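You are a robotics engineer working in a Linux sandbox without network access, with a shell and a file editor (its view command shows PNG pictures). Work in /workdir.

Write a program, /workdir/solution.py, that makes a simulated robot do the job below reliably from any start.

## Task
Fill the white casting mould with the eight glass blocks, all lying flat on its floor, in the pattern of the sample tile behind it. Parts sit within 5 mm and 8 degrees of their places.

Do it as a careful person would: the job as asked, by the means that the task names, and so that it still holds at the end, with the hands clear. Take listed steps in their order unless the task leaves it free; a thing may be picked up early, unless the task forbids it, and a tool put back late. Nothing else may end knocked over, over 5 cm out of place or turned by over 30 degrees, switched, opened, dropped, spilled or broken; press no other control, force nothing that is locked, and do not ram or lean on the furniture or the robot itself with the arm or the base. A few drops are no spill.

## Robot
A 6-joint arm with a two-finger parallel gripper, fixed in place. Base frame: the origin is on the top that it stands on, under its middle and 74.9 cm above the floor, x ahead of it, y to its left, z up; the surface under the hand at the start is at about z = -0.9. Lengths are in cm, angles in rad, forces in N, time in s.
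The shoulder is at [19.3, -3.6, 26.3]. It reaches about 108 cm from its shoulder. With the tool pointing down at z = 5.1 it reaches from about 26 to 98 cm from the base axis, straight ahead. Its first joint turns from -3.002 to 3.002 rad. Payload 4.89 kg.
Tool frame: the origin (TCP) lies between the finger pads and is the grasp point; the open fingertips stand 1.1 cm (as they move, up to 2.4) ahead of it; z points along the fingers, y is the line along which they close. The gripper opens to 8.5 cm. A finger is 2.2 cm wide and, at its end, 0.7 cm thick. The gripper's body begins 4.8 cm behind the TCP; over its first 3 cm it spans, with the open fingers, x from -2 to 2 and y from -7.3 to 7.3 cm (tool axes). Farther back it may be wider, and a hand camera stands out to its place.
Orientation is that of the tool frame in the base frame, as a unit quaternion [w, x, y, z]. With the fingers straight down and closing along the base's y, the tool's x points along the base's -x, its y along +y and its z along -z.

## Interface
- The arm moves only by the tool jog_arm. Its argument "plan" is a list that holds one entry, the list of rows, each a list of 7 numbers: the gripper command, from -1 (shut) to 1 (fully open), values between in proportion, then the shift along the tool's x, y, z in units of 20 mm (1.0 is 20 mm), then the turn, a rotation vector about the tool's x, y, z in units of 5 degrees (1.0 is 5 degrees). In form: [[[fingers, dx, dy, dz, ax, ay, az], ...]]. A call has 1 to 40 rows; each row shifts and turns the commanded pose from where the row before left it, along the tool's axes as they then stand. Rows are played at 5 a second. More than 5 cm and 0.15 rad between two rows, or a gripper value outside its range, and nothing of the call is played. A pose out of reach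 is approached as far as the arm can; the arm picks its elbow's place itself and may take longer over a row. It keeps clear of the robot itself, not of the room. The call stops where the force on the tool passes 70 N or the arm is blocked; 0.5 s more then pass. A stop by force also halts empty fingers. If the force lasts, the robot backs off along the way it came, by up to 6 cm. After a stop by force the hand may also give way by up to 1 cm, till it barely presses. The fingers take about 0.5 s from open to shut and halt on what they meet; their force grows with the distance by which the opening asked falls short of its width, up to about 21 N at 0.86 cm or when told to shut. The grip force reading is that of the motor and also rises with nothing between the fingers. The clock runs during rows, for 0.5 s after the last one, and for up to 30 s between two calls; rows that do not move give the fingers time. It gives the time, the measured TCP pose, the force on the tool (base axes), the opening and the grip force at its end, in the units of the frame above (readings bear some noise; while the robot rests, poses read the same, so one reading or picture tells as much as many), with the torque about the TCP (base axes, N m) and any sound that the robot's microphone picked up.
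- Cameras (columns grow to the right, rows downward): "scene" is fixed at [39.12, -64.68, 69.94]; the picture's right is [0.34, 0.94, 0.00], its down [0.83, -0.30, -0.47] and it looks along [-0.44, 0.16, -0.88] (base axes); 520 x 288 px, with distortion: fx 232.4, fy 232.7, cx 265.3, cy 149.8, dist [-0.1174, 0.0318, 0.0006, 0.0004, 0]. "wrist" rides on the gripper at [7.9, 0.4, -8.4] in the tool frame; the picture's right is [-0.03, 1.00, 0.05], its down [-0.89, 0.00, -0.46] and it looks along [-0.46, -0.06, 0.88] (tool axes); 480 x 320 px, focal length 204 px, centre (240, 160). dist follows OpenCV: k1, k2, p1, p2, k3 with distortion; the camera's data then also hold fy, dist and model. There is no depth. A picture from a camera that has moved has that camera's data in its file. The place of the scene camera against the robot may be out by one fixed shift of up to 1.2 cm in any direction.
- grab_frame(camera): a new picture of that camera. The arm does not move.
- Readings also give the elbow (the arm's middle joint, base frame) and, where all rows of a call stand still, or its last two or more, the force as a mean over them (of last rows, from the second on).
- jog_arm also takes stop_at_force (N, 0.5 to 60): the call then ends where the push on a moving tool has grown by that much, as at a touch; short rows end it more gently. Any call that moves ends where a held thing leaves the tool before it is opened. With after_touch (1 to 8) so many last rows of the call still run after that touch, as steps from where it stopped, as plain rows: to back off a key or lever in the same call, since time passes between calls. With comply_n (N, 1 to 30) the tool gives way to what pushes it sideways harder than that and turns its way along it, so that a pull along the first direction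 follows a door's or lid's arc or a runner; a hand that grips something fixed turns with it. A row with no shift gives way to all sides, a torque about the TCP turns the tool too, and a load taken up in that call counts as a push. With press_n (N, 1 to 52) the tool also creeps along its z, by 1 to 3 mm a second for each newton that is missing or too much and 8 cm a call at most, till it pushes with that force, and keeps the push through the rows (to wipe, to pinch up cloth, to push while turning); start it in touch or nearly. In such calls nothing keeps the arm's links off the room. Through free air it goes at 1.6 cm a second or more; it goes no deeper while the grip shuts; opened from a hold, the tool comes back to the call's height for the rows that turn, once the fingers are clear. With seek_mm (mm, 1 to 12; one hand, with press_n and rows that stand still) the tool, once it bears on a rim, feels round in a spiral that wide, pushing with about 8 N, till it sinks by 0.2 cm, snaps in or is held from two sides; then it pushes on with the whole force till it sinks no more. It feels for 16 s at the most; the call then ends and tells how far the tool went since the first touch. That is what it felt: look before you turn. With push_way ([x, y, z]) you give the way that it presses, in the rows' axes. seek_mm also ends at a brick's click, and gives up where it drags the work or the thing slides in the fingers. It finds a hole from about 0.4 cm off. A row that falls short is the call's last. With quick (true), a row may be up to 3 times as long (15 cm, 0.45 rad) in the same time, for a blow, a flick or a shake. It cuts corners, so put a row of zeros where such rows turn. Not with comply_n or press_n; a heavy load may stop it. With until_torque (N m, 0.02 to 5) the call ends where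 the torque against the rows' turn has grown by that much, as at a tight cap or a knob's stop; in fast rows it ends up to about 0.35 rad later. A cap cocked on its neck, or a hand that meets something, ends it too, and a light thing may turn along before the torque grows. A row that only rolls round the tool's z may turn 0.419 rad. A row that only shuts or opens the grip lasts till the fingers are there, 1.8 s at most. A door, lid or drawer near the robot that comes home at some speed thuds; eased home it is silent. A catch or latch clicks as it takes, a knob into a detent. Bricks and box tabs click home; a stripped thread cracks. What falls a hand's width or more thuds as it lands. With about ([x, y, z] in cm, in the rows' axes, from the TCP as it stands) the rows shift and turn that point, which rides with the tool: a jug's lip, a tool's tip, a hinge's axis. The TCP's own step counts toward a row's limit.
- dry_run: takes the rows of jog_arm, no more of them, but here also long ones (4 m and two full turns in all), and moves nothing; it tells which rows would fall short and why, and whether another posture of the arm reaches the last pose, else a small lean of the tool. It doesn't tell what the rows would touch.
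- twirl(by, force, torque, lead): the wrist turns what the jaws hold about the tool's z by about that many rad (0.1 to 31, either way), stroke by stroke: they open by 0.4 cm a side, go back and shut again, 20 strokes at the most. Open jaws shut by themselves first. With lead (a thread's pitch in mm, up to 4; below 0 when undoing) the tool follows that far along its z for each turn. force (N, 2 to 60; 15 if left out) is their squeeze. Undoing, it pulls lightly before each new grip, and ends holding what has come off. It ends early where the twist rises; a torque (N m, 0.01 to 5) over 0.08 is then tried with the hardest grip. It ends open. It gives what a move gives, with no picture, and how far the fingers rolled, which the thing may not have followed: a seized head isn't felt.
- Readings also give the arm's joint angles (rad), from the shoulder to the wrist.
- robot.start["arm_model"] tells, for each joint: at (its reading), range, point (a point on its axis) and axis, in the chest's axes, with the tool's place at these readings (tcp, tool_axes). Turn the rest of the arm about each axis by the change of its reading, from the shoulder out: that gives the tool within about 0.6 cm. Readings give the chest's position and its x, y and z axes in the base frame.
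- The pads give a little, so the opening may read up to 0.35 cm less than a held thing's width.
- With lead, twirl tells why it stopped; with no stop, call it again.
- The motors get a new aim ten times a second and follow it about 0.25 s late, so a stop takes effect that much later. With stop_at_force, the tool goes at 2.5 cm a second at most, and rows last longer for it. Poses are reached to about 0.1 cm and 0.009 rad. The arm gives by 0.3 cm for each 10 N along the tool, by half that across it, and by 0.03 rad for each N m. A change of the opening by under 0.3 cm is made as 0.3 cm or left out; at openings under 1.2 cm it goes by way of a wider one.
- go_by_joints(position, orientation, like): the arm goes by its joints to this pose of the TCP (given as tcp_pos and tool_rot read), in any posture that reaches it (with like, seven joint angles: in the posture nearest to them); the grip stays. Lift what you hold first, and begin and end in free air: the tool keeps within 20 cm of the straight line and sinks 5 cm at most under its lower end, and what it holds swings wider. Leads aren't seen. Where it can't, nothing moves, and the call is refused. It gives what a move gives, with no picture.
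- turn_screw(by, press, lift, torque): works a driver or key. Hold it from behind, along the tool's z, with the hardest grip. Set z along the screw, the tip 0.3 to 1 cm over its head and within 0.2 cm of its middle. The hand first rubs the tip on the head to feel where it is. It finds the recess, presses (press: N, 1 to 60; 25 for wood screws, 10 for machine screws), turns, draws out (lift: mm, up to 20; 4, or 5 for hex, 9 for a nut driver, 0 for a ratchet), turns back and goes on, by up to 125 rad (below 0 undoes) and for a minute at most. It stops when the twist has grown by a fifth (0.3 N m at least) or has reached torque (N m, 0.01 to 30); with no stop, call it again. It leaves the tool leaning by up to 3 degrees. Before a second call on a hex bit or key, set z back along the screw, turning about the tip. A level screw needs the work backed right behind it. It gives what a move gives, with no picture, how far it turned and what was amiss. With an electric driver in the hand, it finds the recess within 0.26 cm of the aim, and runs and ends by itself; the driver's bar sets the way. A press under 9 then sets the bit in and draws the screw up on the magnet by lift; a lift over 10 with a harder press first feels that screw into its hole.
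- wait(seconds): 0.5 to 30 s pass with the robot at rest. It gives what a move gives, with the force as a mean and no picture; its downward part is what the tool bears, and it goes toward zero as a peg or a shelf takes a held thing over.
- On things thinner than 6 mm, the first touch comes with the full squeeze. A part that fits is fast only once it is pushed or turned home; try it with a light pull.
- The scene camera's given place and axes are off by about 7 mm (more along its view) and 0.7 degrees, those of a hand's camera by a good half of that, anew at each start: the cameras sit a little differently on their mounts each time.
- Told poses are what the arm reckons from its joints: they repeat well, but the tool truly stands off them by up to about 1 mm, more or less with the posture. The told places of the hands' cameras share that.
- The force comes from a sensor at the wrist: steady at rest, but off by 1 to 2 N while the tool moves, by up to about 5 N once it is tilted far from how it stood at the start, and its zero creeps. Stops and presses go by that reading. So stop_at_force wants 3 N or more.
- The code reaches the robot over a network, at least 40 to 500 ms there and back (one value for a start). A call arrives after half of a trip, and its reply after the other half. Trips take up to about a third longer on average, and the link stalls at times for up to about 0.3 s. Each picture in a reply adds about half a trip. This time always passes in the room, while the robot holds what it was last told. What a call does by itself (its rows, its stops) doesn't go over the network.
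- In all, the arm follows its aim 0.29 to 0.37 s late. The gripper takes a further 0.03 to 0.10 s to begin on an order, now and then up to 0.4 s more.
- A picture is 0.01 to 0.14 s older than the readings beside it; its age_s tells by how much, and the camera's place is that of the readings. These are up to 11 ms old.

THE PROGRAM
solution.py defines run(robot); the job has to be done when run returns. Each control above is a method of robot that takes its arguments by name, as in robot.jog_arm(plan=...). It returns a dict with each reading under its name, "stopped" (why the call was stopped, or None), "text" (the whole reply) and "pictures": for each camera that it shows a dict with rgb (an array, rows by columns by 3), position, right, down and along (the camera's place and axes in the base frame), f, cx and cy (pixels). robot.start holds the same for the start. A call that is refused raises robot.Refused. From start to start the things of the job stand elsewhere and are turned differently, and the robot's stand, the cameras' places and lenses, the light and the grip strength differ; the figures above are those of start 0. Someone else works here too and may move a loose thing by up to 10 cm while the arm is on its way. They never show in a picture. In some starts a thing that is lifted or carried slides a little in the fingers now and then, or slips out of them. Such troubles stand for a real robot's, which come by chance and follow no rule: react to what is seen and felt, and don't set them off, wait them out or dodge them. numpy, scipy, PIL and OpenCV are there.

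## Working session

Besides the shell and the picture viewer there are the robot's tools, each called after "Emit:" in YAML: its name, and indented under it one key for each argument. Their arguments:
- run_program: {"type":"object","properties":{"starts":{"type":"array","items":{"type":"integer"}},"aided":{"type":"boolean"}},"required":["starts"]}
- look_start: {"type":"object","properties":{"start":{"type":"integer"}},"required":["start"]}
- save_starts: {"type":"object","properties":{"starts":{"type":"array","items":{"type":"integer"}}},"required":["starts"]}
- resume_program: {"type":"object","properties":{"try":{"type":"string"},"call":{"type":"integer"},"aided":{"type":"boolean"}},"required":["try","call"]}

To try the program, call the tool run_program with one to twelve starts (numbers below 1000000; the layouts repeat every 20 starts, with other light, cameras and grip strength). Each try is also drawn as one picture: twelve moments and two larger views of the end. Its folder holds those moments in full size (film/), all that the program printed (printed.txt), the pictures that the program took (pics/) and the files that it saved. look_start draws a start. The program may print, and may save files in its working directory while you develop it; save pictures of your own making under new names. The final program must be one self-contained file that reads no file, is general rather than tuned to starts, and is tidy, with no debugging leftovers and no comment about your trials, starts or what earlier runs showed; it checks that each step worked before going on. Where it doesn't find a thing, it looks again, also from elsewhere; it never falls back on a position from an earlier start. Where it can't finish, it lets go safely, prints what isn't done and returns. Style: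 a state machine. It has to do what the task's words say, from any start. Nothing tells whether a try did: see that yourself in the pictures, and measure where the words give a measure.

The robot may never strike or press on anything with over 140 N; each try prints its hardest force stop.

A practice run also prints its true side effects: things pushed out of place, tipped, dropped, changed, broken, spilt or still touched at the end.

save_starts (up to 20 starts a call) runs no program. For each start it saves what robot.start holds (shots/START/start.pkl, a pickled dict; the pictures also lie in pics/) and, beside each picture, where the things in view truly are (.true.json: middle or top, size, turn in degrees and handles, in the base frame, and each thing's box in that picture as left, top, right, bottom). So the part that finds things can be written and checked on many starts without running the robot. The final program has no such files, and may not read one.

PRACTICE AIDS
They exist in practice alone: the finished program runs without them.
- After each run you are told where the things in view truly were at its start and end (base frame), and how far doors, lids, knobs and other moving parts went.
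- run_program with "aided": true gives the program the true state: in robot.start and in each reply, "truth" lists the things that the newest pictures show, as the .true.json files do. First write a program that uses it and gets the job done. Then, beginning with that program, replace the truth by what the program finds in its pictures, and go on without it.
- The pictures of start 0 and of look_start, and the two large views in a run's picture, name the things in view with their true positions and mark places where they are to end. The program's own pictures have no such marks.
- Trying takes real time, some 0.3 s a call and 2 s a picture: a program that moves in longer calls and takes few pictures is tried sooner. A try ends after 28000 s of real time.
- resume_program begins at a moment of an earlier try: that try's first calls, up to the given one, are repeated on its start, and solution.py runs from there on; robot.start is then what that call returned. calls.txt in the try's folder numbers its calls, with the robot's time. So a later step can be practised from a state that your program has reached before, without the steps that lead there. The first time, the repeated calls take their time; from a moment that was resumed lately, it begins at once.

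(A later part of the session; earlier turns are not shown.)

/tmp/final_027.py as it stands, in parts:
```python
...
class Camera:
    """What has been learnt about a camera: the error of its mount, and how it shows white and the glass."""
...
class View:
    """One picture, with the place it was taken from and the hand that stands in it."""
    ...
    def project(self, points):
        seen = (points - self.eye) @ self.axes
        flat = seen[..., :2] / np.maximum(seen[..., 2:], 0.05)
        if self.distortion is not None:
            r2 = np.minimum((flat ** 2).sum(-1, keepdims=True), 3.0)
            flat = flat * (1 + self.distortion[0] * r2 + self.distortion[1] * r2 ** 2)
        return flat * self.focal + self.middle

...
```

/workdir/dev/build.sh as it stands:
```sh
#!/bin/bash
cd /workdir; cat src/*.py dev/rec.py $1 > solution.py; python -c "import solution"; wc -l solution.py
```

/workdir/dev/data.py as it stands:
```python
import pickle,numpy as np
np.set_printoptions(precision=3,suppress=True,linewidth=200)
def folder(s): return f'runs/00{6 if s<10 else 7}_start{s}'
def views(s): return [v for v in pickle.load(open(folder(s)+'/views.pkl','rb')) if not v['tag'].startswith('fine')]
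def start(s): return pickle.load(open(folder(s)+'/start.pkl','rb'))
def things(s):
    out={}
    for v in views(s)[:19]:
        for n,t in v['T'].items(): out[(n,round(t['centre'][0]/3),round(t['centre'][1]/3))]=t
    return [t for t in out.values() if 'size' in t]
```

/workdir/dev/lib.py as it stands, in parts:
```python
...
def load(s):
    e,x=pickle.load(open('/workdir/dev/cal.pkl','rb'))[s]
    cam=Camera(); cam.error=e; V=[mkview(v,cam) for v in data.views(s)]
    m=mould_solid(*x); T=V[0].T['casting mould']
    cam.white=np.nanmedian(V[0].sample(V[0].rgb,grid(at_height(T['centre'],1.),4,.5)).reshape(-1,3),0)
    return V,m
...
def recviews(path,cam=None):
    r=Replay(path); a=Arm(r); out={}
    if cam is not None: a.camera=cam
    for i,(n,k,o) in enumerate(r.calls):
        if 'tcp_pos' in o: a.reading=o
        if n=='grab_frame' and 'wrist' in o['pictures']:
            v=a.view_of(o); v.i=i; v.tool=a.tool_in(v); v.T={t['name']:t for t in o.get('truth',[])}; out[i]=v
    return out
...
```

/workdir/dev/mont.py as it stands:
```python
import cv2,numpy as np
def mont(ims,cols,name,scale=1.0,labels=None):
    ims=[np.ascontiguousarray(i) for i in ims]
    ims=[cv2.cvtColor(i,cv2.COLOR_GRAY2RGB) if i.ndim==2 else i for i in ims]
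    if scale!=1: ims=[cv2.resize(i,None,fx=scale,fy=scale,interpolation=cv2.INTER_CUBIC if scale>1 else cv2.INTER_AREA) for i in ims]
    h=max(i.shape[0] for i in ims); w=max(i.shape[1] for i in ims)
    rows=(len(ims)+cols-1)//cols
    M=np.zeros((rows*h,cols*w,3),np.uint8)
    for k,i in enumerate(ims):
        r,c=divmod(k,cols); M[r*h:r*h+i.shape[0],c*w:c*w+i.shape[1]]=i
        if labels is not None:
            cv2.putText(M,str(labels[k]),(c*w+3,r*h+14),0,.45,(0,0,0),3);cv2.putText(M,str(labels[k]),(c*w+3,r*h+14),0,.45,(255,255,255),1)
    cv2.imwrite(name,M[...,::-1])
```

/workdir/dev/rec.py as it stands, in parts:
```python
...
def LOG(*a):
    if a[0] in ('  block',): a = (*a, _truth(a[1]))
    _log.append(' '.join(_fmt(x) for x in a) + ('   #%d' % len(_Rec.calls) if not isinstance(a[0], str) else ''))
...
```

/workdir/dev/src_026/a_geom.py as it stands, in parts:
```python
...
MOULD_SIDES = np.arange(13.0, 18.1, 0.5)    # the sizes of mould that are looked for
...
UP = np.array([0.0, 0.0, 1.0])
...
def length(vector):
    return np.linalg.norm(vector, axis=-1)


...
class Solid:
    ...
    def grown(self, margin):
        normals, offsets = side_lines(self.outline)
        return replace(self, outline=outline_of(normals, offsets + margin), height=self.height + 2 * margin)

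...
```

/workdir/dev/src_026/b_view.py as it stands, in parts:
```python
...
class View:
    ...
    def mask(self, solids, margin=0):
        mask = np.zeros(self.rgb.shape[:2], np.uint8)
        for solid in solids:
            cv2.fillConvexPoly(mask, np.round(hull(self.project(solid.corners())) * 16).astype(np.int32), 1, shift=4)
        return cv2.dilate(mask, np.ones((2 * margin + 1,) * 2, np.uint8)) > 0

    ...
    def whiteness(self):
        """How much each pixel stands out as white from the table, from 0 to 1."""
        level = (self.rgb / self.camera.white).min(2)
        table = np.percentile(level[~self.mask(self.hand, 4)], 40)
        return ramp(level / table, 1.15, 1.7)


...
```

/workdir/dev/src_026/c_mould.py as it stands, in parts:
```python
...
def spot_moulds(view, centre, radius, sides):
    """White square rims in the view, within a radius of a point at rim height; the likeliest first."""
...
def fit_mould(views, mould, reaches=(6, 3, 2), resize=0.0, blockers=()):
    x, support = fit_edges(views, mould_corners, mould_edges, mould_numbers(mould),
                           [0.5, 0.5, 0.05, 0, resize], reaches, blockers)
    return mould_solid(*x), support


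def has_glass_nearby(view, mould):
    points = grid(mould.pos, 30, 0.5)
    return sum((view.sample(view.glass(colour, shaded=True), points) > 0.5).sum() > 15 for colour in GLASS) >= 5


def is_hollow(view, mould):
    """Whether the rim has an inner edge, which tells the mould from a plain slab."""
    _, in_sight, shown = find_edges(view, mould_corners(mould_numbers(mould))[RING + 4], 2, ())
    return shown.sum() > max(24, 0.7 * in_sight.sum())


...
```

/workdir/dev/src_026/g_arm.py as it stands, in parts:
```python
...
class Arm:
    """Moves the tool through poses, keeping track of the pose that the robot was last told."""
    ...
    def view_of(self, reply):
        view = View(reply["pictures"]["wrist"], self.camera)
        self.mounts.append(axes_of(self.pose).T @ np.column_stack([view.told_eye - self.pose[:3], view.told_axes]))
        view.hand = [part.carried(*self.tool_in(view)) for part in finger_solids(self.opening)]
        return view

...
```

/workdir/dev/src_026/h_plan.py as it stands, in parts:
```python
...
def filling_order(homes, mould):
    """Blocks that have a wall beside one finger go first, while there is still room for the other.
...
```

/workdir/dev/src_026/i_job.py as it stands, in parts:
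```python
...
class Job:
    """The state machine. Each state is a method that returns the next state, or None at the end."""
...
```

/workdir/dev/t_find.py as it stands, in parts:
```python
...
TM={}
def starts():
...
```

View /tmp/abc.png

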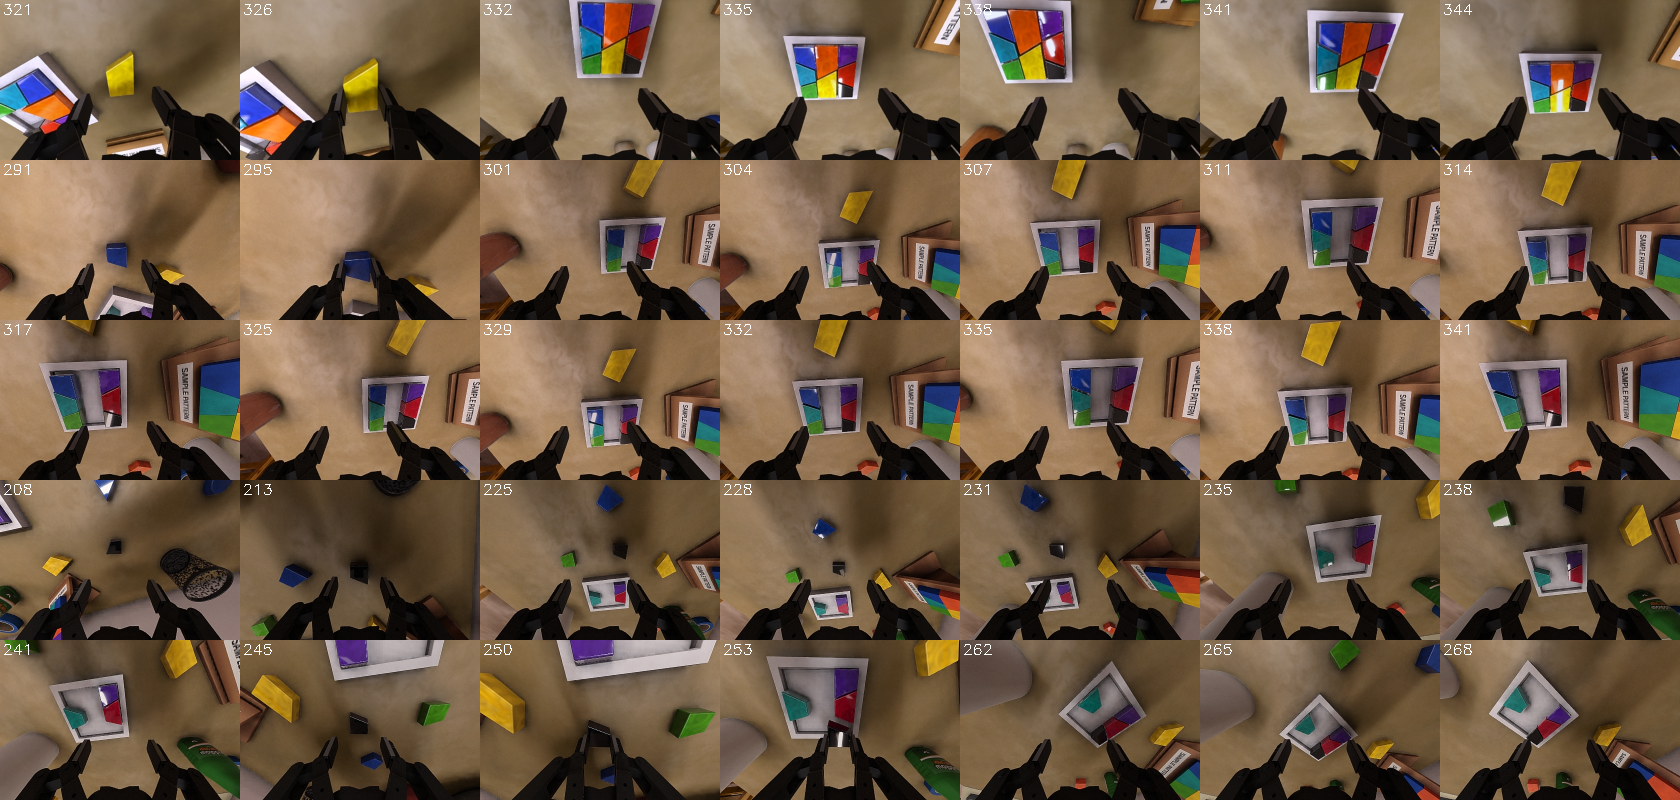

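```bash
cd /workdir && cat > dev/sab2.py <<'EOF'

# ======== development only: forces the fallback paths
_leads = mould_leads
def mould_leads(views):
    out = [] if len(views) == 2 else _leads(views)
    LOG('  LEADS', np.round(out, 1).tolist())
    return out
_measure = Job.measure_mould
def measure_mould(self):
    nxt = _measure(self)
    if nxt == self.choose:
        self.loose.pop(filling_order(self.homes, self.mould)[0], None)
    return nxt
Job.measure_mould = measure_mould
_insert = Job.insert
def insert(self):
    if len(self.seated) == 1:
        raise RuntimeError('forced')
    return _insert(self)
Job.insert = insert
EOF
dev/build.sh dev/sab2.py
```

```text
1934 solution.py
```

Emit:
run_program:
  starts: [120,123,124,130,133,135]
  aided: true

```text
start 120: the program ran to its end; ended at 241 s after 204 calls; force stops 2, the hardest at 70 N; side effects: none; picture: runs/029_start120/film.png
truly, at the start (base frame, cm): casting mould middle [20.6, -54.4, 0.2], turned -108.0 degrees; blue glass block middle [30.0, -23.1, 0.1], turned -31.0 degrees; teal glass block middle [25.5, -77.1, 0.1], turned 52.0 degrees; green glass block middle [9.8, -39.5, 0.1], turned -99.0 degrees; orange glass block middle [15.1, -76.1, 0.1], turned -120.0 degrees; yellow glass block middle [25.7, -40.5, 0.1], turned -39.0 degrees; purple glass block middle [7.1, -62.9, 0.1], turned -153.0 degrees; red glass block middle [19.1, -67.2, 0.1], turned -82.0 degrees; black glass block middle [43.8, -38.0, 0.1], turned 18.0 degrees; powder stock jar middle [-10.1, -70.0, 4.9], turned -75.0 degrees; sample board middle [45.9, -53.0, 7.0], turned -119.0 degrees
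truly, at the end (base frame, cm): casting mould middle [20.6, -54.4, 0.2], turned -108.0 degrees; blue glass block middle [30.0, -23.1, 0.1], turned -31.0 degrees; teal glass block middle [17.2, -53.1, 1.4], turned -108.0 degrees; green glass block middle [9.8, -39.5, 0.1], turned -99.0 degrees; orange glass block middle [15.1, -76.1, 0.1], turned -120.0 degrees; yellow glass block middle [25.7, -40.5, 0.1], turned -39.0 degrees; purple glass block middle [7.1, -62.9, 0.1], turned -153.0 degrees; red glass block middle [24.4, -55.6, 1.4], turned -109.0 degrees; black glass block middle [43.8, -38.0, 0.1], turned 18.0 degrees; sample board middle [45.9, -53.0, 7.0], turned -119.0 degrees; powder stock jar middle [-10.1, -70.0, 4.9], turned -75.0 degrees; powder stock jar middle [9.4, -92.7, 4.9], turned -43.0 degrees
Can't go on with insert: RuntimeError('forced')
Not done; not in place: orange, yellow, green, teal, blue, purple, black

start 123: the program ran to its end; ended at 175 s after 135 calls; force stops 0; side effects: none; picture: runs/029_start123/film.png
truly, at the start (base frame, cm): casting mould middle [67.6, -18.4, 0.9], turned -28.0 degrees; blue glass block middle [42.7, -4.0, 0.8], turned 10.0 degrees; teal glass block middle [89.5, -17.0, 0.8], turned 102.0 degrees; green glass block middle [56.1, -26.4, 0.8], turned -46.0 degrees; orange glass block middle [96.2, -27.7, 0.8], turned -75.0 degrees; yellow glass block middle [54.8, -4.9, 0.8], turned -3.0 degrees; purple glass block middle [78.9, -36.9, 0.8], turned -81.0 degrees; red glass block middle [81.3, -21.5, 0.8], turned -85.0 degrees; black glass block middle [50.1, 5.3, 0.8], turned -150.0 degrees
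truly, at the end (base frame, cm): casting mould middle [67.6, -18.4, 0.9], turned -28.0 degrees; blue glass block middle [42.7, -4.0, 0.8], turned 10.0 degrees; teal glass block middle [65.4, -22.1, 2.3], turned -27.0 degrees; green glass block middle [56.1, -26.4, 0.8], turned -46.0 degrees; orange glass block middle [96.2, -27.7, 0.8], turned -75.0 degrees; yellow glass block middle [54.8, -4.9, 0.8], turned -3.0 degrees; purple glass block middle [78.9, -36.9, 0.8], turned -81.0 degrees; red glass block middle [69.8, -14.4, 2.3], turned -28.0 degrees; black glass block middle [50.1, 5.3, 0.8], turned -150.0 degrees; sample board middle [77.9, 1.3, 8.8], turned -18.0 degrees; kitchen roll middle [87.6, -51.9, 11.1], turned -111.0 degrees
Can't go on with insert: RuntimeError('forced')
Not done; not in place: orange, yellow, green, teal, blue, purple, black

start 124: the program ran to its end; ended at 247 s after 166 calls; force stops 0; side effects: none; picture: runs/029_start124/film.png
truly, at the start (base frame, cm): casting mould middle [32.6, -58.8, 0.3], turned -80.0 degrees; blue glass block middle [34.1, -43.2, 0.2], turned 16.0 degrees; teal glass block middle [46.8, -75.9, 0.2], turned 122.0 degrees; green glass block middle [16.9, -56.1, 0.2], turned 22.0 degrees; orange glass block middle [44.4, -90.2, 0.2], turned -119.0 degrees; yellow glass block middle [43.4, -50.0, 0.2], turned -77.0 degrees; purple glass block middle [13.7, -73.5, 0.2], turned -92.0 degrees; red glass block middle [36.0, -74.7, 0.2], turned -51.0 degrees; black glass block middle [44.5, -38.7, 0.2], turned -174.0 degrees; kitchen roll middle [3.3, -95.3, 10.6], turned -149.0 degrees
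truly, at the end (base frame, cm): casting mould middle [32.6, -58.8, 0.3], turned -80.0 degrees; blue glass block middle [34.1, -43.2, 0.2], turned 16.0 degrees; teal glass block middle [28.8, -59.3, 1.5], turned -80.0 degrees; green glass block middle [16.9, -56.1, 0.2], turned 22.0 degrees; orange glass block middle [44.4, -90.2, 0.2], turned -119.0 degrees; yellow glass block middle [43.4, -50.0, 0.2], turned -77.0 degrees; purple glass block middle [13.7, -73.5, 0.2], turned -92.0 degrees; red glass block middle [36.6, -58.2, 1.5], turned -80.0 degrees; black glass block middle [44.5, -38.7, 0.2], turned -174.0 degrees; sample board middle [57.0, -58.3, 7.3], turned -72.0 degrees; kitchen roll middle [3.3, -95.3, 10.6], turned -149.0 degrees
Can't go on with insert: RuntimeError('forced')
Not done; not in place: orange, yellow, green, teal, blue, purple, black

start 130: the program ran to its end; ended at 225 s after 138 calls; force stops 0; side effects: none; picture: runs/029_start130/film.png
truly, at the start (base frame, cm): casting mould middle [62.2, -34.6, 0.2], turned -62.0 degrees; blue glass block middle [48.0, -21.4, 0.1], turned 17.0 degrees; teal glass block middle [83.5, -45.5, 0.1], turned -44.0 degrees; green glass block middle [38.9, -30.2, 0.1], turned -108.0 degrees; orange glass block middle [72.3, -59.5, 0.1], turned -110.0 degrees; yellow glass block middle [56.0, -19.0, 0.1], turned -22.0 degrees; purple glass block middle [51.2, -52.1, 0.1], turned -107.0 degrees; red glass block middle [69.3, -48.7, 0.1], turned -43.0 degrees; black glass block middle [72.4, -10.4, 0.1], turned 167.0 degrees; powder stock jar middle [40.9, -8.2, 4.9], turned 179.0 degrees; clay pot middle [34.0, 2.4, 1.7], turned -111.0 degrees; sample board middle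 [79.3, -20.1, 7.0], turned -66.0 degrees; pen pot middle [69.5, 4.4, 4.1], turned 104.0 degrees; blue glass puck middle [47.2, 11.7, 0.1], turned -85.0 degrees
truly, at the end (base frame, cm): casting mould middle [62.2, -34.6, 0.2], turned -62.0 degrees; blue glass block middle [48.0, -21.4, 0.1], turned 17.0 degrees; teal glass block middle [59.0, -36.2, 1.4], turned -62.0 degrees; green glass block middle [38.9, -30.2, 0.1], turned -108.0 degrees; orange glass block middle [72.3, -59.5, 0.1], turned -110.0 degrees; yellow glass block middle [56.0, -19.0, 0.1], turned -22.0 degrees; purple glass block middle [51.2, -52.1, 0.1], turned -107.0 degrees; red glass block middle [65.6, -32.7, 1.4], turned -62.0 degrees; black glass block middle [72.4, -10.4, 0.1], turned 167.0 degrees; sample board middle [79.3, -20.1, 7.0], turned -66.0 degrees; powder stock jar middle [40.9, -8.2, 4.9], turned 179.0 degrees; pen pot middle [69.5, 4.4, 4.1], turned 104.0 degrees
Can't go on with insert: RuntimeError('forced')
Not done; not in place: orange, yellow, green, teal, blue, purple, black

start 133: the program ran to its end; ended at 227 s after 156 calls; force stops 0; side effects: none; picture: runs/029_start133/film.png
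truly, at the start (base frame, cm): casting mould middle [15.6, -63.7, 1.1], turned -121.0 degrees; blue glass block middle [22.4, -30.0, 1.0], turned 44.0 degrees; teal glass block middle [32.2, -78.8, 1.0], turned 41.0 degrees; green glass block middle [5.8, -51.2, 1.0], turned -143.0 degrees; orange glass block middle [1.7, -92.8, 1.0], turned -140.0 degrees; yellow glass block middle [20.0, -44.1, 1.0], turned -50.0 degrees; purple glass block middle [1.2, -62.9, 1.0], turned -169.0 degrees; red glass block middle [9.7, -83.5, 1.0], turned -116.0 degrees; black glass block middle [28.2, -44.1, 1.0], turned 149.0 degrees; pen pot middle [52.1, -43.0, 5.1], turned 57.0 degrees; blue glass puck middle [31.9, -15.8, 0.9], turned -98.0 degrees; clay pot middle [22.2, -19.0, 2.5], turned -103.0 degrees; support bar middle [26.2, -8.5, 0.7], turned -12.0 degrees; sample board middle [35.9, -63.6, 8.1], turned -87.0 degrees; support bar middle [27.4, -2.7, 0.7], turned -12.0 degrees
truly, at the end (base frame, cm): casting mould middle [15.6, -63.8, 1.1], turned -121.0 degrees; teal glass block middle [12.4, -61.8, 2.3], turned -121.0 degrees; green glass block middle [5.8, -51.2, 1.0], turned -143.0 degrees; orange glass block middle [1.7, -92.8, 1.0], turned -140.0 degrees; purple glass block middle [1.2, -62.9, 1.0], turned -169.0 degrees; red glass block middle [19.1, -66.0, 2.3], turned -121.0 degrees; sample board middle [35.9, -63.6, 8.1], turned -87.0 degrees; small spray bottle middle [-13.8, -59.1, 10.5], turned -46.0 degrees; small spray bottle trigger middle [-15.8, -57.1, 16.9], turned to -0.0 degrees (shut 0.0, open 20.0)
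truly, parts that move: small spray bottle trigger turns from 0 (shut) to 20 (open) degrees: -0 at the start, -0 to -0 on the way, -0 at the end
Can't go on with insert: RuntimeError('forced')
Not done; not in place: orange, yellow, green, teal, blue, purple, black

start 135: the program ran to its end; ended at 267 s after 153 calls; force stops 0; side effects: none; picture: runs/029_start135/film.png
truly, at the start (base frame, cm): casting mould middle [18.2, -64.7, 0.9], turned -68.0 degrees; blue glass block middle [23.2, -36.3, 0.8], turned -37.0 degrees; teal glass block middle [39.4, -83.1, 0.8], turned 53.0 degrees; green glass block middle [22.1, -45.8, 0.8], turned 5.0 degrees; orange glass block middle [16.1, -99.2, 0.8], turned -81.0 degrees; yellow glass block middle [28.9, -48.6, 0.8], turned -76.0 degrees; purple glass block middle [13.0, -80.4, 0.8], turned 147.0 degrees; red glass block middle [26.9, -83.2, 0.8], turned 88.0 degrees; black glass block middle [50.0, -51.5, 0.8], turned 163.0 degrees; sample board middle [42.4, -66.3, 7.9], turned -66.0 degrees; kitchen roll middle [-1.3, -86.8, 11.3], turned -35.0 degrees
truly, at the end (base frame, cm): casting mould middle [18.2, -64.7, 0.9], turned -68.0 degrees; blue glass block middle [23.2, -36.3, 0.8], turned -37.0 degrees; teal glass block middle [14.7, -65.8, 2.1], turned -68.0 degrees; green glass block middle [22.1, -45.8, 0.8], turned 5.0 degrees; orange glass block middle [16.1, -99.2, 0.8], turned -81.0 degrees; yellow glass block middle [28.9, -48.6, 0.8], turned -76.0 degrees; purple glass block middle [13.0, -80.4, 0.8], turned 147.0 degrees; red glass block middle [21.9, -63.2, 2.1], turned -67.0 degrees; black glass block middle [50.0, -51.5, 0.8], turned 163.0 degrees; kitchen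 roll middle [-1.3, -86.8, 11.3], turned -35.0 degrees; sample board middle [42.4, -66.3, 7.9], turned -66.0 degrees
truly, parts that move: small spray bottle trigger turns from 0 (shut) to 20 (open) degrees: -0 at the start, -0 to -0 on the way, -0 at the end
Can't go on with insert: RuntimeError('forced')
Not done; not in place: orange, yellow, green, teal, blue, purple, black
```

```bash
cd /workdir && for s in 120 123 124 130 133 135; do echo == $s; grep -E "^[0-9]|LEADS|STOP|stop" runs/029_start$s/log.txt | cut -c1-150 | awk '/measure_mould/{exit} {print}' | tr '\n' ';'; echo; done; python - <<'EOF'
import pickle,numpy as np
start,calls=pickle.load(open('/workdir/runs/029_start120/rec.pkl','rb'))
print(start['tcp_pos'],start['tool_rot'])
for i,(n,k,o) in enumerate(calls):
    if n=='jog_arm' and (i<70 or o.get('stopped')):
        print(i,len(k['plan'][0]),{a:b for a,b in k.items() if a!='plan'},o['tcp_pos'],o['ft_force'],o.get('stopped'))
EOF
```

```text
== 120
0.00 look_about None   #0;  LEADS ();3.50 find_mould None   #2;3.50 look_about None   #2;  LEADS ((59.40 9.20 0.70) (75.30 45.40 0.60) (60.90 21.80 0.80));8.50 find_mould None   #5;14.40 find_mould None   #11;  STOP stopped in row 13: the force on the tool passed its limit at (-0.30 0.60 -0.30);  STOP stopped in row 4: the force on the tool passed its limit at  (-0.30 -0.10 0.00);19.70 find_mould None   #15;24.30 find_mould None   #21;24.30 look_about None   #21;  LEADS ((21.20 -53.60 0.90));30.00 find_mould None   #24;34.40 survey None   #27;55.40 read_sample None   #52;63.50 read_sample None   #55;66.00 take_stock None   #58;66.00 study_sample None   #58;
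== 123
0.00 look_about None   #0;  LEADS ();2.20 find_mould None   #2;2.20 look_about None   #2;  LEADS ((68.00 -19.30 0.70));5.60 find_mould None   #5;10.40 survey None   #8;31.50 read_sample None   #33;39.60 take_stock None   #36;39.60 study_sample None   #36;
== 124
0.00 look_about None   #0;  LEADS ();8.00 find_mould None   #8;8.00 look_about None   #8;  LEADS ((31.00 -59.10 0.90));8.00 find_mould None   #17;17.50 survey None   #20;44.70 read_sample None   #45;53.10 read_sample None   #48;56.10 take_stock None   #51;56.10 study_sample None   #51;
== 130
0.00 look_about None   #0;  LEADS ();4.30 find_mould None   #2;4.30 look_about None   #2;  LEADS ((61.50 -34.30 0.90) (20.10 28.40 0.90) (46.30 28.50 0.90));8.00 find_mould None   #5;14.30 survey None   #8;44.50 read_sample None   #33;53.40 read_sample None   #36;56.40 take_stock None   #39;56.40 study_sample None   #39;
== 133
0.00 look_about None   #0;  LEADS ();2.70 find_mould None   #2;2.70 look_about None   #2;  LEADS ((59.40 16.20 0.80) (32.80 8.30 0.90) (34.30 15.60 0.90) (57.90 9.30 0.80) (84.20 -10.20 0.60));6.40 find_mould None   #5;13.60 find_mould None   #11;20.40 find_mould None   #17;25.90 find_mould None   #23;25.90 look_about None   #23;  LEADS ((16.00 -63.00 0.90));31.30 find_mould None   #26;37.00 survey None   #29;62.50 read_sample None   #54;71.20 take_stock None   #57;71.20 study_sample None   #57;
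== 135
0.00 look_about None   #0;  LEADS ();3.50 find_mould None   #2;3.50 look_about None   #2;  LEADS ((32.70 16.00 0.90) (32.70 9.10 0.90));9.60 find_mould None   #5;18.50 find_mould None   #11;25.60 find_mould None   #17;25.60 look_about None   #17;  LEADS ((17.90 -64.60 0.90) (61.50 4.90 0.80));31.30 find_mould None   #20;38.10 survey None   #23;69.70 read_sample None   #48;78.70 read_sample None   #51;82.10 take_stock None   #54;82.10 study_sample None   #54;
[12.23, -46.28, 25.63] [0.0, 0.0, 1.0, 0.0]
1 8 {'stop_at_force': 8} [12.24, -46.25, 32.01] [0.0, -0.1, 0.1] None
3 21 {} [45.99, -0.06, 31.97] [-0.1, -0.2, 0.4] None
6 7 {} [61.43, 9.21, 31.92] [0.1, 0.2, 0.4] None
9 3 {} [61.35, 9.49, 31.95] [0.1, 0.0, 0.3] None
12 15 {} [72.83, 37.45, 32.24] [-0.3, 0.6, -0.3] stopped in row 13: the force on the tool passed its limit at 70 N (the readings are from after the stop); the commanded pose is now the measured one
14 5 {} [73.76, 40.7, 32.53] [-0.3, -0.1, 0.0] stopped in row 4: the force on the tool passed its limit at 70 N (the readings are from after the stop); the commanded pose is now the measured one
16 9 {} [62.93, 22.11, 32.46] [0.0, 0.1, 0.5] None
19 3 {} [62.89, 22.46, 32.31] [-0.1, 0.0, 0.4] None
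22 21 {} [35.54, -29.87, 32.74] [0.2, -0.1, 0.3] None
25 11 {} [22.7, -54.79, 32.09] [-0.1, -0.5, 0.3] None
29 15 {} [13.07, -68.14, 32.21] [-0.1, 0.4, 0.6] None
32 7 {} [5.63, -59.11, 32.1] [0.4, -0.5, 0.3] None
35 7 {} [6.2, -47.44, 32.11] [-0.1, -0.1, 0.3] None
38 7 {} [14.5, -39.32, 32.1] [-0.1, -0.1, 0.4] None
41 7 {} [26.24, -39.03, 32.05] [-0.1, 0.2, 0.4] None
44 7 {} [35.02, -46.77, 32.09] [-0.3, -0.3, 0.4] None
47 7 {} [36.16, -58.41, 32.1] [0.2, -0.4, 0.1] None
50 7 {} [29.07, -67.68, 32.04] [0.1, 0.4, 0.5] None
53 33 {} [29.19, -53.88, 31.7] [0.1, -0.6, -0.6] None
56 7 {} [31.0, -44.66, 31.38] [0.0, -1.2, -0.1] None
59 7 {} [40.49, -49.95, 20.0] [0.2, -0.8, -0.4] None
62 11 {} [20.65, -56.36, 20.12] [0.0, 0.0, 0.6] None
65 8 {} [20.66, -54.37, 5.02] [-0.2, 0.2, 0.4] None
66 33 {'stop_at_force': 3.5} [20.66, -54.4, 2.78] [-0.3, 0.0, 0.7] stopped in row 22: the force on the tool changed by as much as was asked; the commanded pose now lies on the row's line, as far along as the tool got
67 3 {} [20.67, -54.41, 7.8] [-0.1, 0.2, 0.1] None
68 3 {} [20.67, -54.42, 7.79] [-0.2, 0.1, -0.2] None
132 9 {} [23.98, -55.46, 7.15] [-0.1, -0.5, 0.5] stopped in row 9: the held thing left the tool; the commanded pose is now the measured one
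161 26 {'stop_at_force': 3.5} [24.09, -55.95, 4.79] [0.4, -0.2, 0.7] stopped in row 22: the force on the tool changed by as much as was asked; the commanded pose now lies on the row's line, as far along as the tool got
165 27 {'stop_at_force': 3.5} [24.08, -55.88, 4.81] [0.1, -0.1, 0.8] stopped in row 21: the force on the tool changed by as much as was asked; the commanded pose now lies on the row's line, as far along as the tool got
188 26 {'stop_at_force': 3.5} [24.64, -55.74, 4.81] [0.1, -0.5, 0.9] stopped in row 21: the force on the tool changed by as much as was asked; the commanded pose now lies on the row's line, as far along as the tool got
201 22 {'stop_at_force': 4} [17.1, -53.42, 3.94] [0.3, -0.4, 0.9] stopped in row 11: the force on the tool changed by as much as was asked; the commanded pose now lies on the row's line, as far along as the tool got
```

View /workdir/runs/029_start120/film.png

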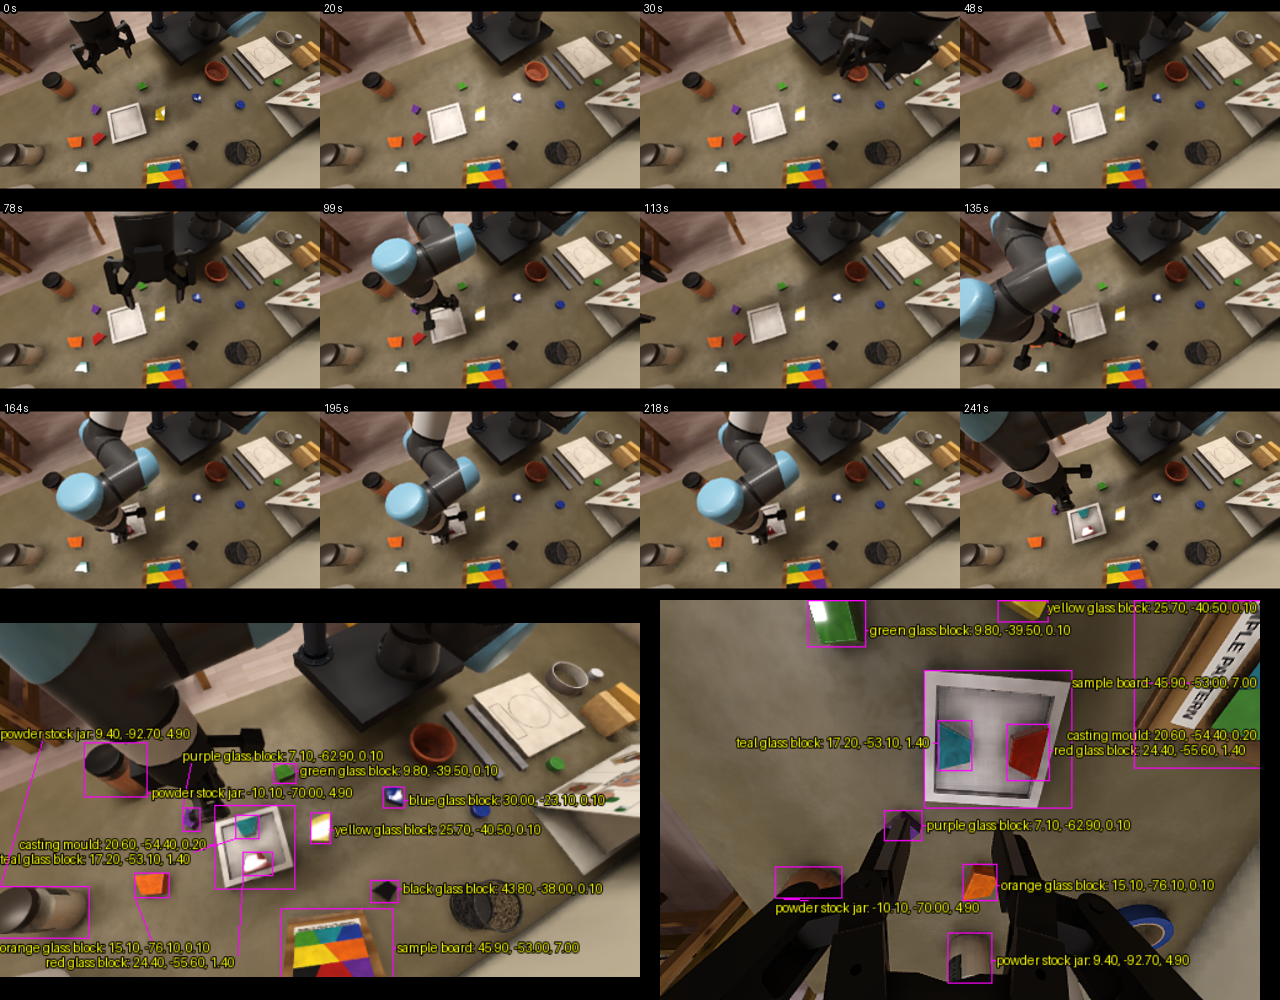

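```bash
cd /workdir && cat dev/lib.py | head -70; cat dev/t_find2.py
```

```text
import glob,sys,time
sys.path.insert(0,'/workdir/dev')
import data
from mont import mont
import os
for f in sorted(glob.glob(os.environ.get('SRC','/workdir/src')+'/*.py')): exec(compile(open(f).read(),f,'exec'))
np.set_printoptions(precision=2,suppress=True,linewidth=200)
def mkview(v,cam):
    w=View(v['pic'],cam,[s.carried(v['p'],v['R']) for s in finger_solids(v['w'])]); w.tag=v['tag']; w.T=v['T']; w.p=v['p']; return w
def draw(view,solids,scale=2,col=(0,255,0),img=None,crop=None):
    im=cv2.resize(view.rgb.astype(np.uint8),None,fx=scale,fy=scale,interpolation=cv2.INTER_CUBIC) if img is None else img
    for s in solids:
        P=(view.project(s.corners())+.5)*scale-.5
        for a,b in s.edges_seen(view.eye)[0]:
            cv2.line(im,tuple(int(x) for x in np.round(P[a]*16)),tuple(int(x) for x in np.round(P[b]*16)),col,1,cv2.LINE_AA,4)
    if crop:
        c=(view.project(solids[0].pos)*scale); im=cv2.getRectSubPix(im,(crop,crop),(float(round(c[0])),float(round(c[1]))))
    return im
import pickle
def load(s):
    e,x=pickle.load(open('/workdir/dev/cal.pkl','rb'))[s]
    cam=Camera(); cam.error=e; V=[mkview(v,cam) for v in data.views(s)]
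    m=mould_solid(*x); T=V[0].T['casting mould']
    cam.white=np.nanmedian(V[0].sample(V[0].rgb,grid(at_height(T['centre'],1.),4,.5)).reshape(-1,3),0)
    return V,m
TRUEPAT={c:np.array(p)/12-.5 for c,p in dict(blue=[(0,0),(3,0),(4.8,3.8),(0,3.8)],teal=[(3,0),(8.6,0),(7.4,3.8),(4.8,3.8)],green=[(8.6,0),(12,0),(12,3.8),(7.4,3.8)],orange=[(0,3.8),(7,3.8),(4.6,8.2),(0,8.2)],yellow=[(7,3.8),(12,3.8),(12,8.2),(4.6,8.2)],purple=[(0,8.2),(4.4,8.2),(2.8,12),(0,12)],red=[(4.4,8.2),(7.6,8.2),(9.2,12),(2.8,12)],black=[(7.6,8.2),(12,8.2),(12,12),(9.2,12)]).items()}
def bboxc(b): return b.pos+b.rot[:,:2]@((b.outline.min(0)+b.outline.max(0))/2)
class End(BaseException): pass
class Replay:
    Refused=KeyError
    def __init__(s,path,upto=None):
        s.start,s.calls=pickle.load(open(glob.glob(f'/workdir/runs/{path}/rec.pkl')[0],'rb')); s.i=0; s.upto=upto or len(s.calls)
    def __getattr__(s,n):
        def f(**k):
            if s.i>=s.upto: raise End()
            m,_,o=s.calls[s.i]
            if m!=n: print('diverged at',s.i,m,n); raise End()
            s.i+=1; return o
        return f
QUIET=[True]
def _fmt(a):
    if isinstance(a, (float, np.floating)): return '%.2f' % a
    if isinstance(a, (list, tuple)): return '(' + ' '.join(_fmt(x) for x in a) + ')'
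    return str(a)
def LOG(*a):
    if not QUIET[0]: print(' '.join(_fmt(x) for x in a))
def replay(path,upto=None):
    j=Job(Replay(path,upto))
    try: j.run()
    except End: pass
    return j
def recviews(path,cam=None):
    r=Replay(path); a=Arm(r); out={}
    if cam is not None: a.camera=cam
    for i,(n,k,o) in enumerate(r.calls):
        if 'tcp_pos' in o: a.reading=o
        if n=='grab_frame' and 'wrist' in o['pictures']:
            v=a.view_of(o); v.i=i; v.tool=a.tool_in(v); v.T={t['name']:t for t in o.get('truth',[])}; out[i]=v
    return out
def hmap(h,sc=4): return np.ascontiguousarray(cv2.applyColorMap(cv2.resize((np.sqrt(h/28)*235).astype(np.uint8),None,fx=sc,fy=sc,interpolation=cv2.INTER_NEAREST),cv2.COLORMAP_TURBO)[...,::-1])
def truthmap(s,c,im,sc=4):
    for t in data.things(s%20):
        col=(255,255,255)
        o=(SQUARE*t['size'][:2])@turn(np.radians(t['yaw'])*UP)[:2,:2].T
        if abs(t['size'][0]-t['size'][1])<.3 and 'mould' not in t['name']: o=np.array([toward(a)[:2] for a in np.linspace(0,6.28,20)])*t['size'][0]/2
        P=((o+t['centre'][:2]-c[:2]+ROOM_RADIUS+.5)*sc).astype(np.int32)
        cv2.polylines(im,[P],True,col,1)
        cv2.putText(im,t['name'][:3] if 'block' in t['name'] else '%d'%t['size'][2],tuple(int(x) for x in P.mean(0)-[8,-4]),0,.35,col,1)
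    return im

from t_find import *
for n,(s,st) in enumerate(starts()):
    if n%2!=int(sys.argv[1]): continue
    p=np.array(st['tcp_pos']); m=TM[s%20]; out=[]
    class R: start=st
    a=Arm(R); t0=time.time(); L=[]
    for w,v in enumerate((View(st['pictures']['scene'],Camera()),a.view_of(st))):
        for k,x in enumerate(spot_moulds(v,2.*UP,85,MOULD_SIDES[2::3])[:10]):
            f,sup=fit_mould([v],x,(3,2,1.5),resize=1.)
            if sup>.6 and has_glass_nearby(v,f): h=is_hollow(v,f); L.append((sup+.3*h-.02*k,length((x.pos-m)[:2])<6,'sw'[w],k,sup,h,f.pos[:2].round(),f.side))
    L.sort(key=lambda l:-l[0]); t=max([l[0] for l in L if l[1]],default=0); f=max([l[0] for l in L if not l[1]],default=0)
    if t<f+.15 or not any(l[1] and l[2]=='s' for l in L): print(s,p.round(),'%.1fs'%(time.time()-t0),' | '.join('%.2f %d %s#%d %.2f %d %s %.1f'%l for l in L[:3]))
```

```bash
cd /workdir && cat > /tmp/v.py <<'EOF'
import sys; sys.path.insert(0,'/tmp')
from final_027 import *
import pickle
T=[]
for s,idx in ((120,(0,1)),(133,(0,)),(135,(0,)),(130,(0,)),(124,(0,))):
    start,calls=pickle.load(open(f'/workdir/runs/029_start{s}/rec.pkl','rb'))
    G=[o for n,k,o in calls if n=='grab_frame']
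    for i in idx:
        p=G[i]['pictures']['wrist']
        if not hasattr(p['rgb'],'shape') or np.ndim(p['rgb'])!=3: p=dict(p,rgb=cv2.imdecode(np.frombuffer(p['rgb'],np.uint8),1))
        v=View(p,Camera()); im=np.ascontiguousarray(v.rgb.astype(np.uint8)[...,::-1])
        for k,l in enumerate(mould_leads([v])):
            q=v.project(l).astype(int); cv2.circle(im,tuple(map(int,q)),8,(0,0,255),2); cv2.putText(im,'%d,%d'%(l[0],l[1]),(int(q[0])+9,int(q[1])),0,0.45,(0,0,255),1)
        cv2.putText(im,str(s),(2,14),0,0.5,(255,255,255),1); T.append(im)
cv2.imwrite('/tmp/v.png',np.vstack([np.hstack(T[:3]),np.hstack(T[3:])]))
EOF
python /tmp/v.py
```

```text
(no output)
```

View /tmp/v.png

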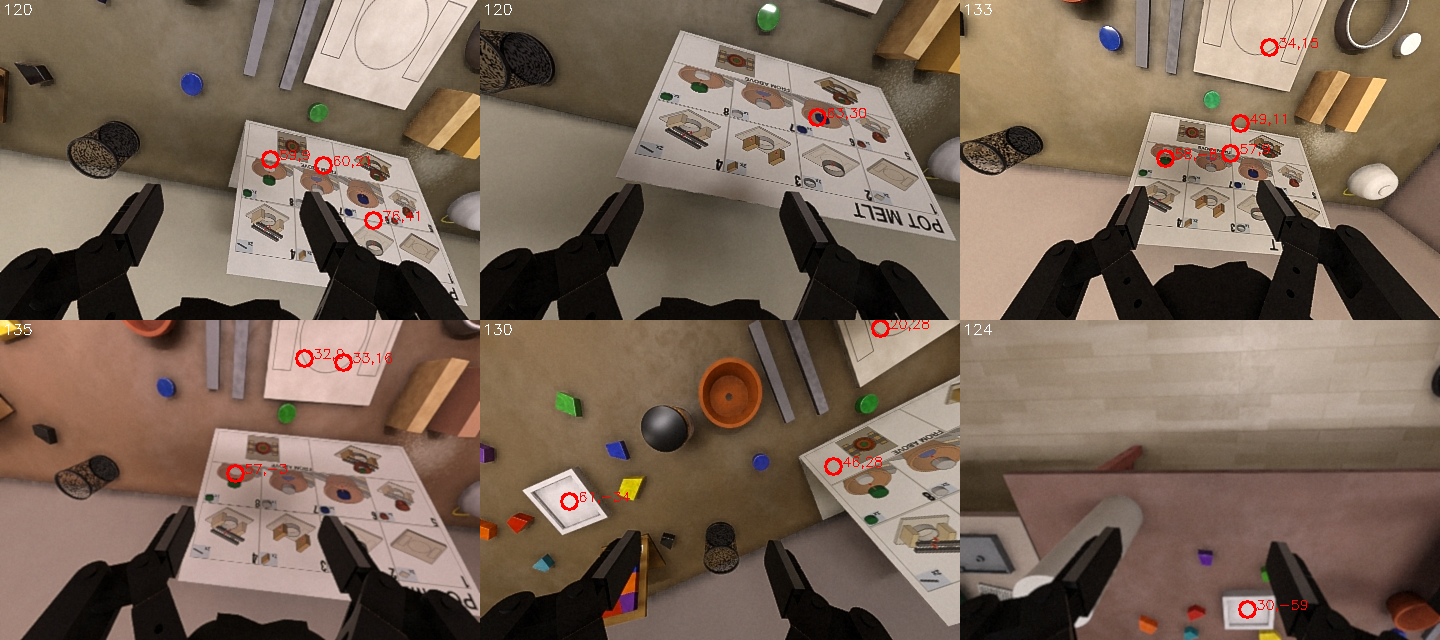

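```bash
cd /workdir/dev && cat t_find.py | head -30; nproc; cat > t_alone.py <<'EOF'
from t_find import *
def alone(view, mould):
    around = view.mask([mould.grown(2.5)]) & ~view.mask([mould.grown(0.5)], 1) & ~view.mask(view.hand, 4)
    level=(view.rgb/view.camera.white).min(2)
    inside = view.mask([mould]) & ~view.mask(view.hand, 4)
    w=np.percentile(level[inside],75) if inside.any() else 0
    return (view.whiteness()[around].mean(), (level[around]>0.8*w).mean()) if around.any() else (1,1)
def rows(s,views):
    m=TM[s%20]
    for w,v in views:
        for k,x in enumerate(spot_moulds(v,2.*UP,85,MOULD_SIDES[2::3])[:10]):
            f,sup=fit_mould([v],x,(3,2,1.5),resize=1.)
            if sup>.6 and has_glass_nearby(v,f):
                yield (s,w,k,length((x.pos-m)[:2])<6,sup,is_hollow(v,f),*alone(v,f),*f.pos[:2])
R=[]
part,N=int(sys.argv[1]),int(sys.argv[2])
for n,(s,st) in enumerate(starts()):
    if n%N!=part: continue
    class Rb: start=st
    a=Arm(Rb)
    R+=rows(s,(('s',View(st['pictures']['scene'],Camera())),('w',a.view_of(st))))
for n,s in enumerate((120,123,124,130,133,135)):
    if n%N!=part: continue
    V=list(recviews(f'029_start{s}').values())
    R+=rows(s,[('L',v) for v in V[:12]])
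pickle.dump(R,open(f'/tmp/alone{part}.pkl','wb'))
EOF
(timeout 560 python t_alone.py 0 2 & timeout 560 python t_alone.py 1 2; wait)
```

```text
from lib import *
import json,re
TM={}
def starts():
    for d in sorted(glob.glob('shots/*'),key=lambda d:int(d.split('/')[1])):
        s=int(d.split('/')[1])
        for f in glob.glob(d+'/pics/*.true.json'):
            D=json.load(open(f)); D=D if isinstance(D,list) else D.get('things',D)
            for t in D:
                if t['name']=='casting mould': TM[s%20]=np.array(t['centre'])
        yield s,pickle.load(open(d+'/start.pkl','rb'))
    for n in ('022_start104','022_start106','022_start110','020_start60','020_start65'): yield int(n.split('start')[1]),Replay(n).start
if __name__=='__main__':
  for s,st in starts():
    p=np.array(st['tcp_pos']); m=TM[s%20]; out=[]
    class R: start=st
    a=Arm(R)
    for v in (View(st['pictures']['scene'],Camera()),a.view_of(st)):
        S=spot_moulds(v,at_height(p,2.),50,MOULD_SIDES[2::3])[:8]; o=[]
        for k,x in enumerate(S):
            f,sup=fit_mould([v],x,(3,2,1.5),resize=1.)
            o.append((length((x.pos-m)[:2])<6,k,sup,has_glass_nearby(v,x)))
        t=[q for q in o if q[0]]; w=[q[2] for q in o if not q[0] and q[3]]
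        out.append(('#%d %.2f%s'%(t[0][1],t[0][2],'' if t[0][3] else ' noglass') if t else '--')+' vs %.2f'%max(w,default=0))
    bad=not out[0].startswith('#0') or float(out[0].split()[1])<float(out[0].split()[-1])+.15 or 'nog' in out[0]
    if bad: print(s,'%.0f'%length((p-m)[:2]),' | '.join(out))
2Traceback (most recent call last):
  File "/workdir/dev/t_alone.py", line 21, in <module>
    R+=rows(s,(('s',View(st['pictures']['scene'],Camera())),('w',a.view_of(st))))
  File "/workdir/dev/t_alone.py", line 9, in rows
    m=TM[s%20]
      ~~^^^^^^
KeyError: 6
Traceback (most recent call last):
  File "/workdir/dev/t_alone.py", line 21, in <module>
    R+=rows(s,(('s',View(st['pictures']['scene'],Camera())),('w',a.view_of(st))))
  File "/workdir/dev/t_alone.py", line 9, in rows
    m=TM[s%20]
      ~~^^^^^^
KeyError: 4
```

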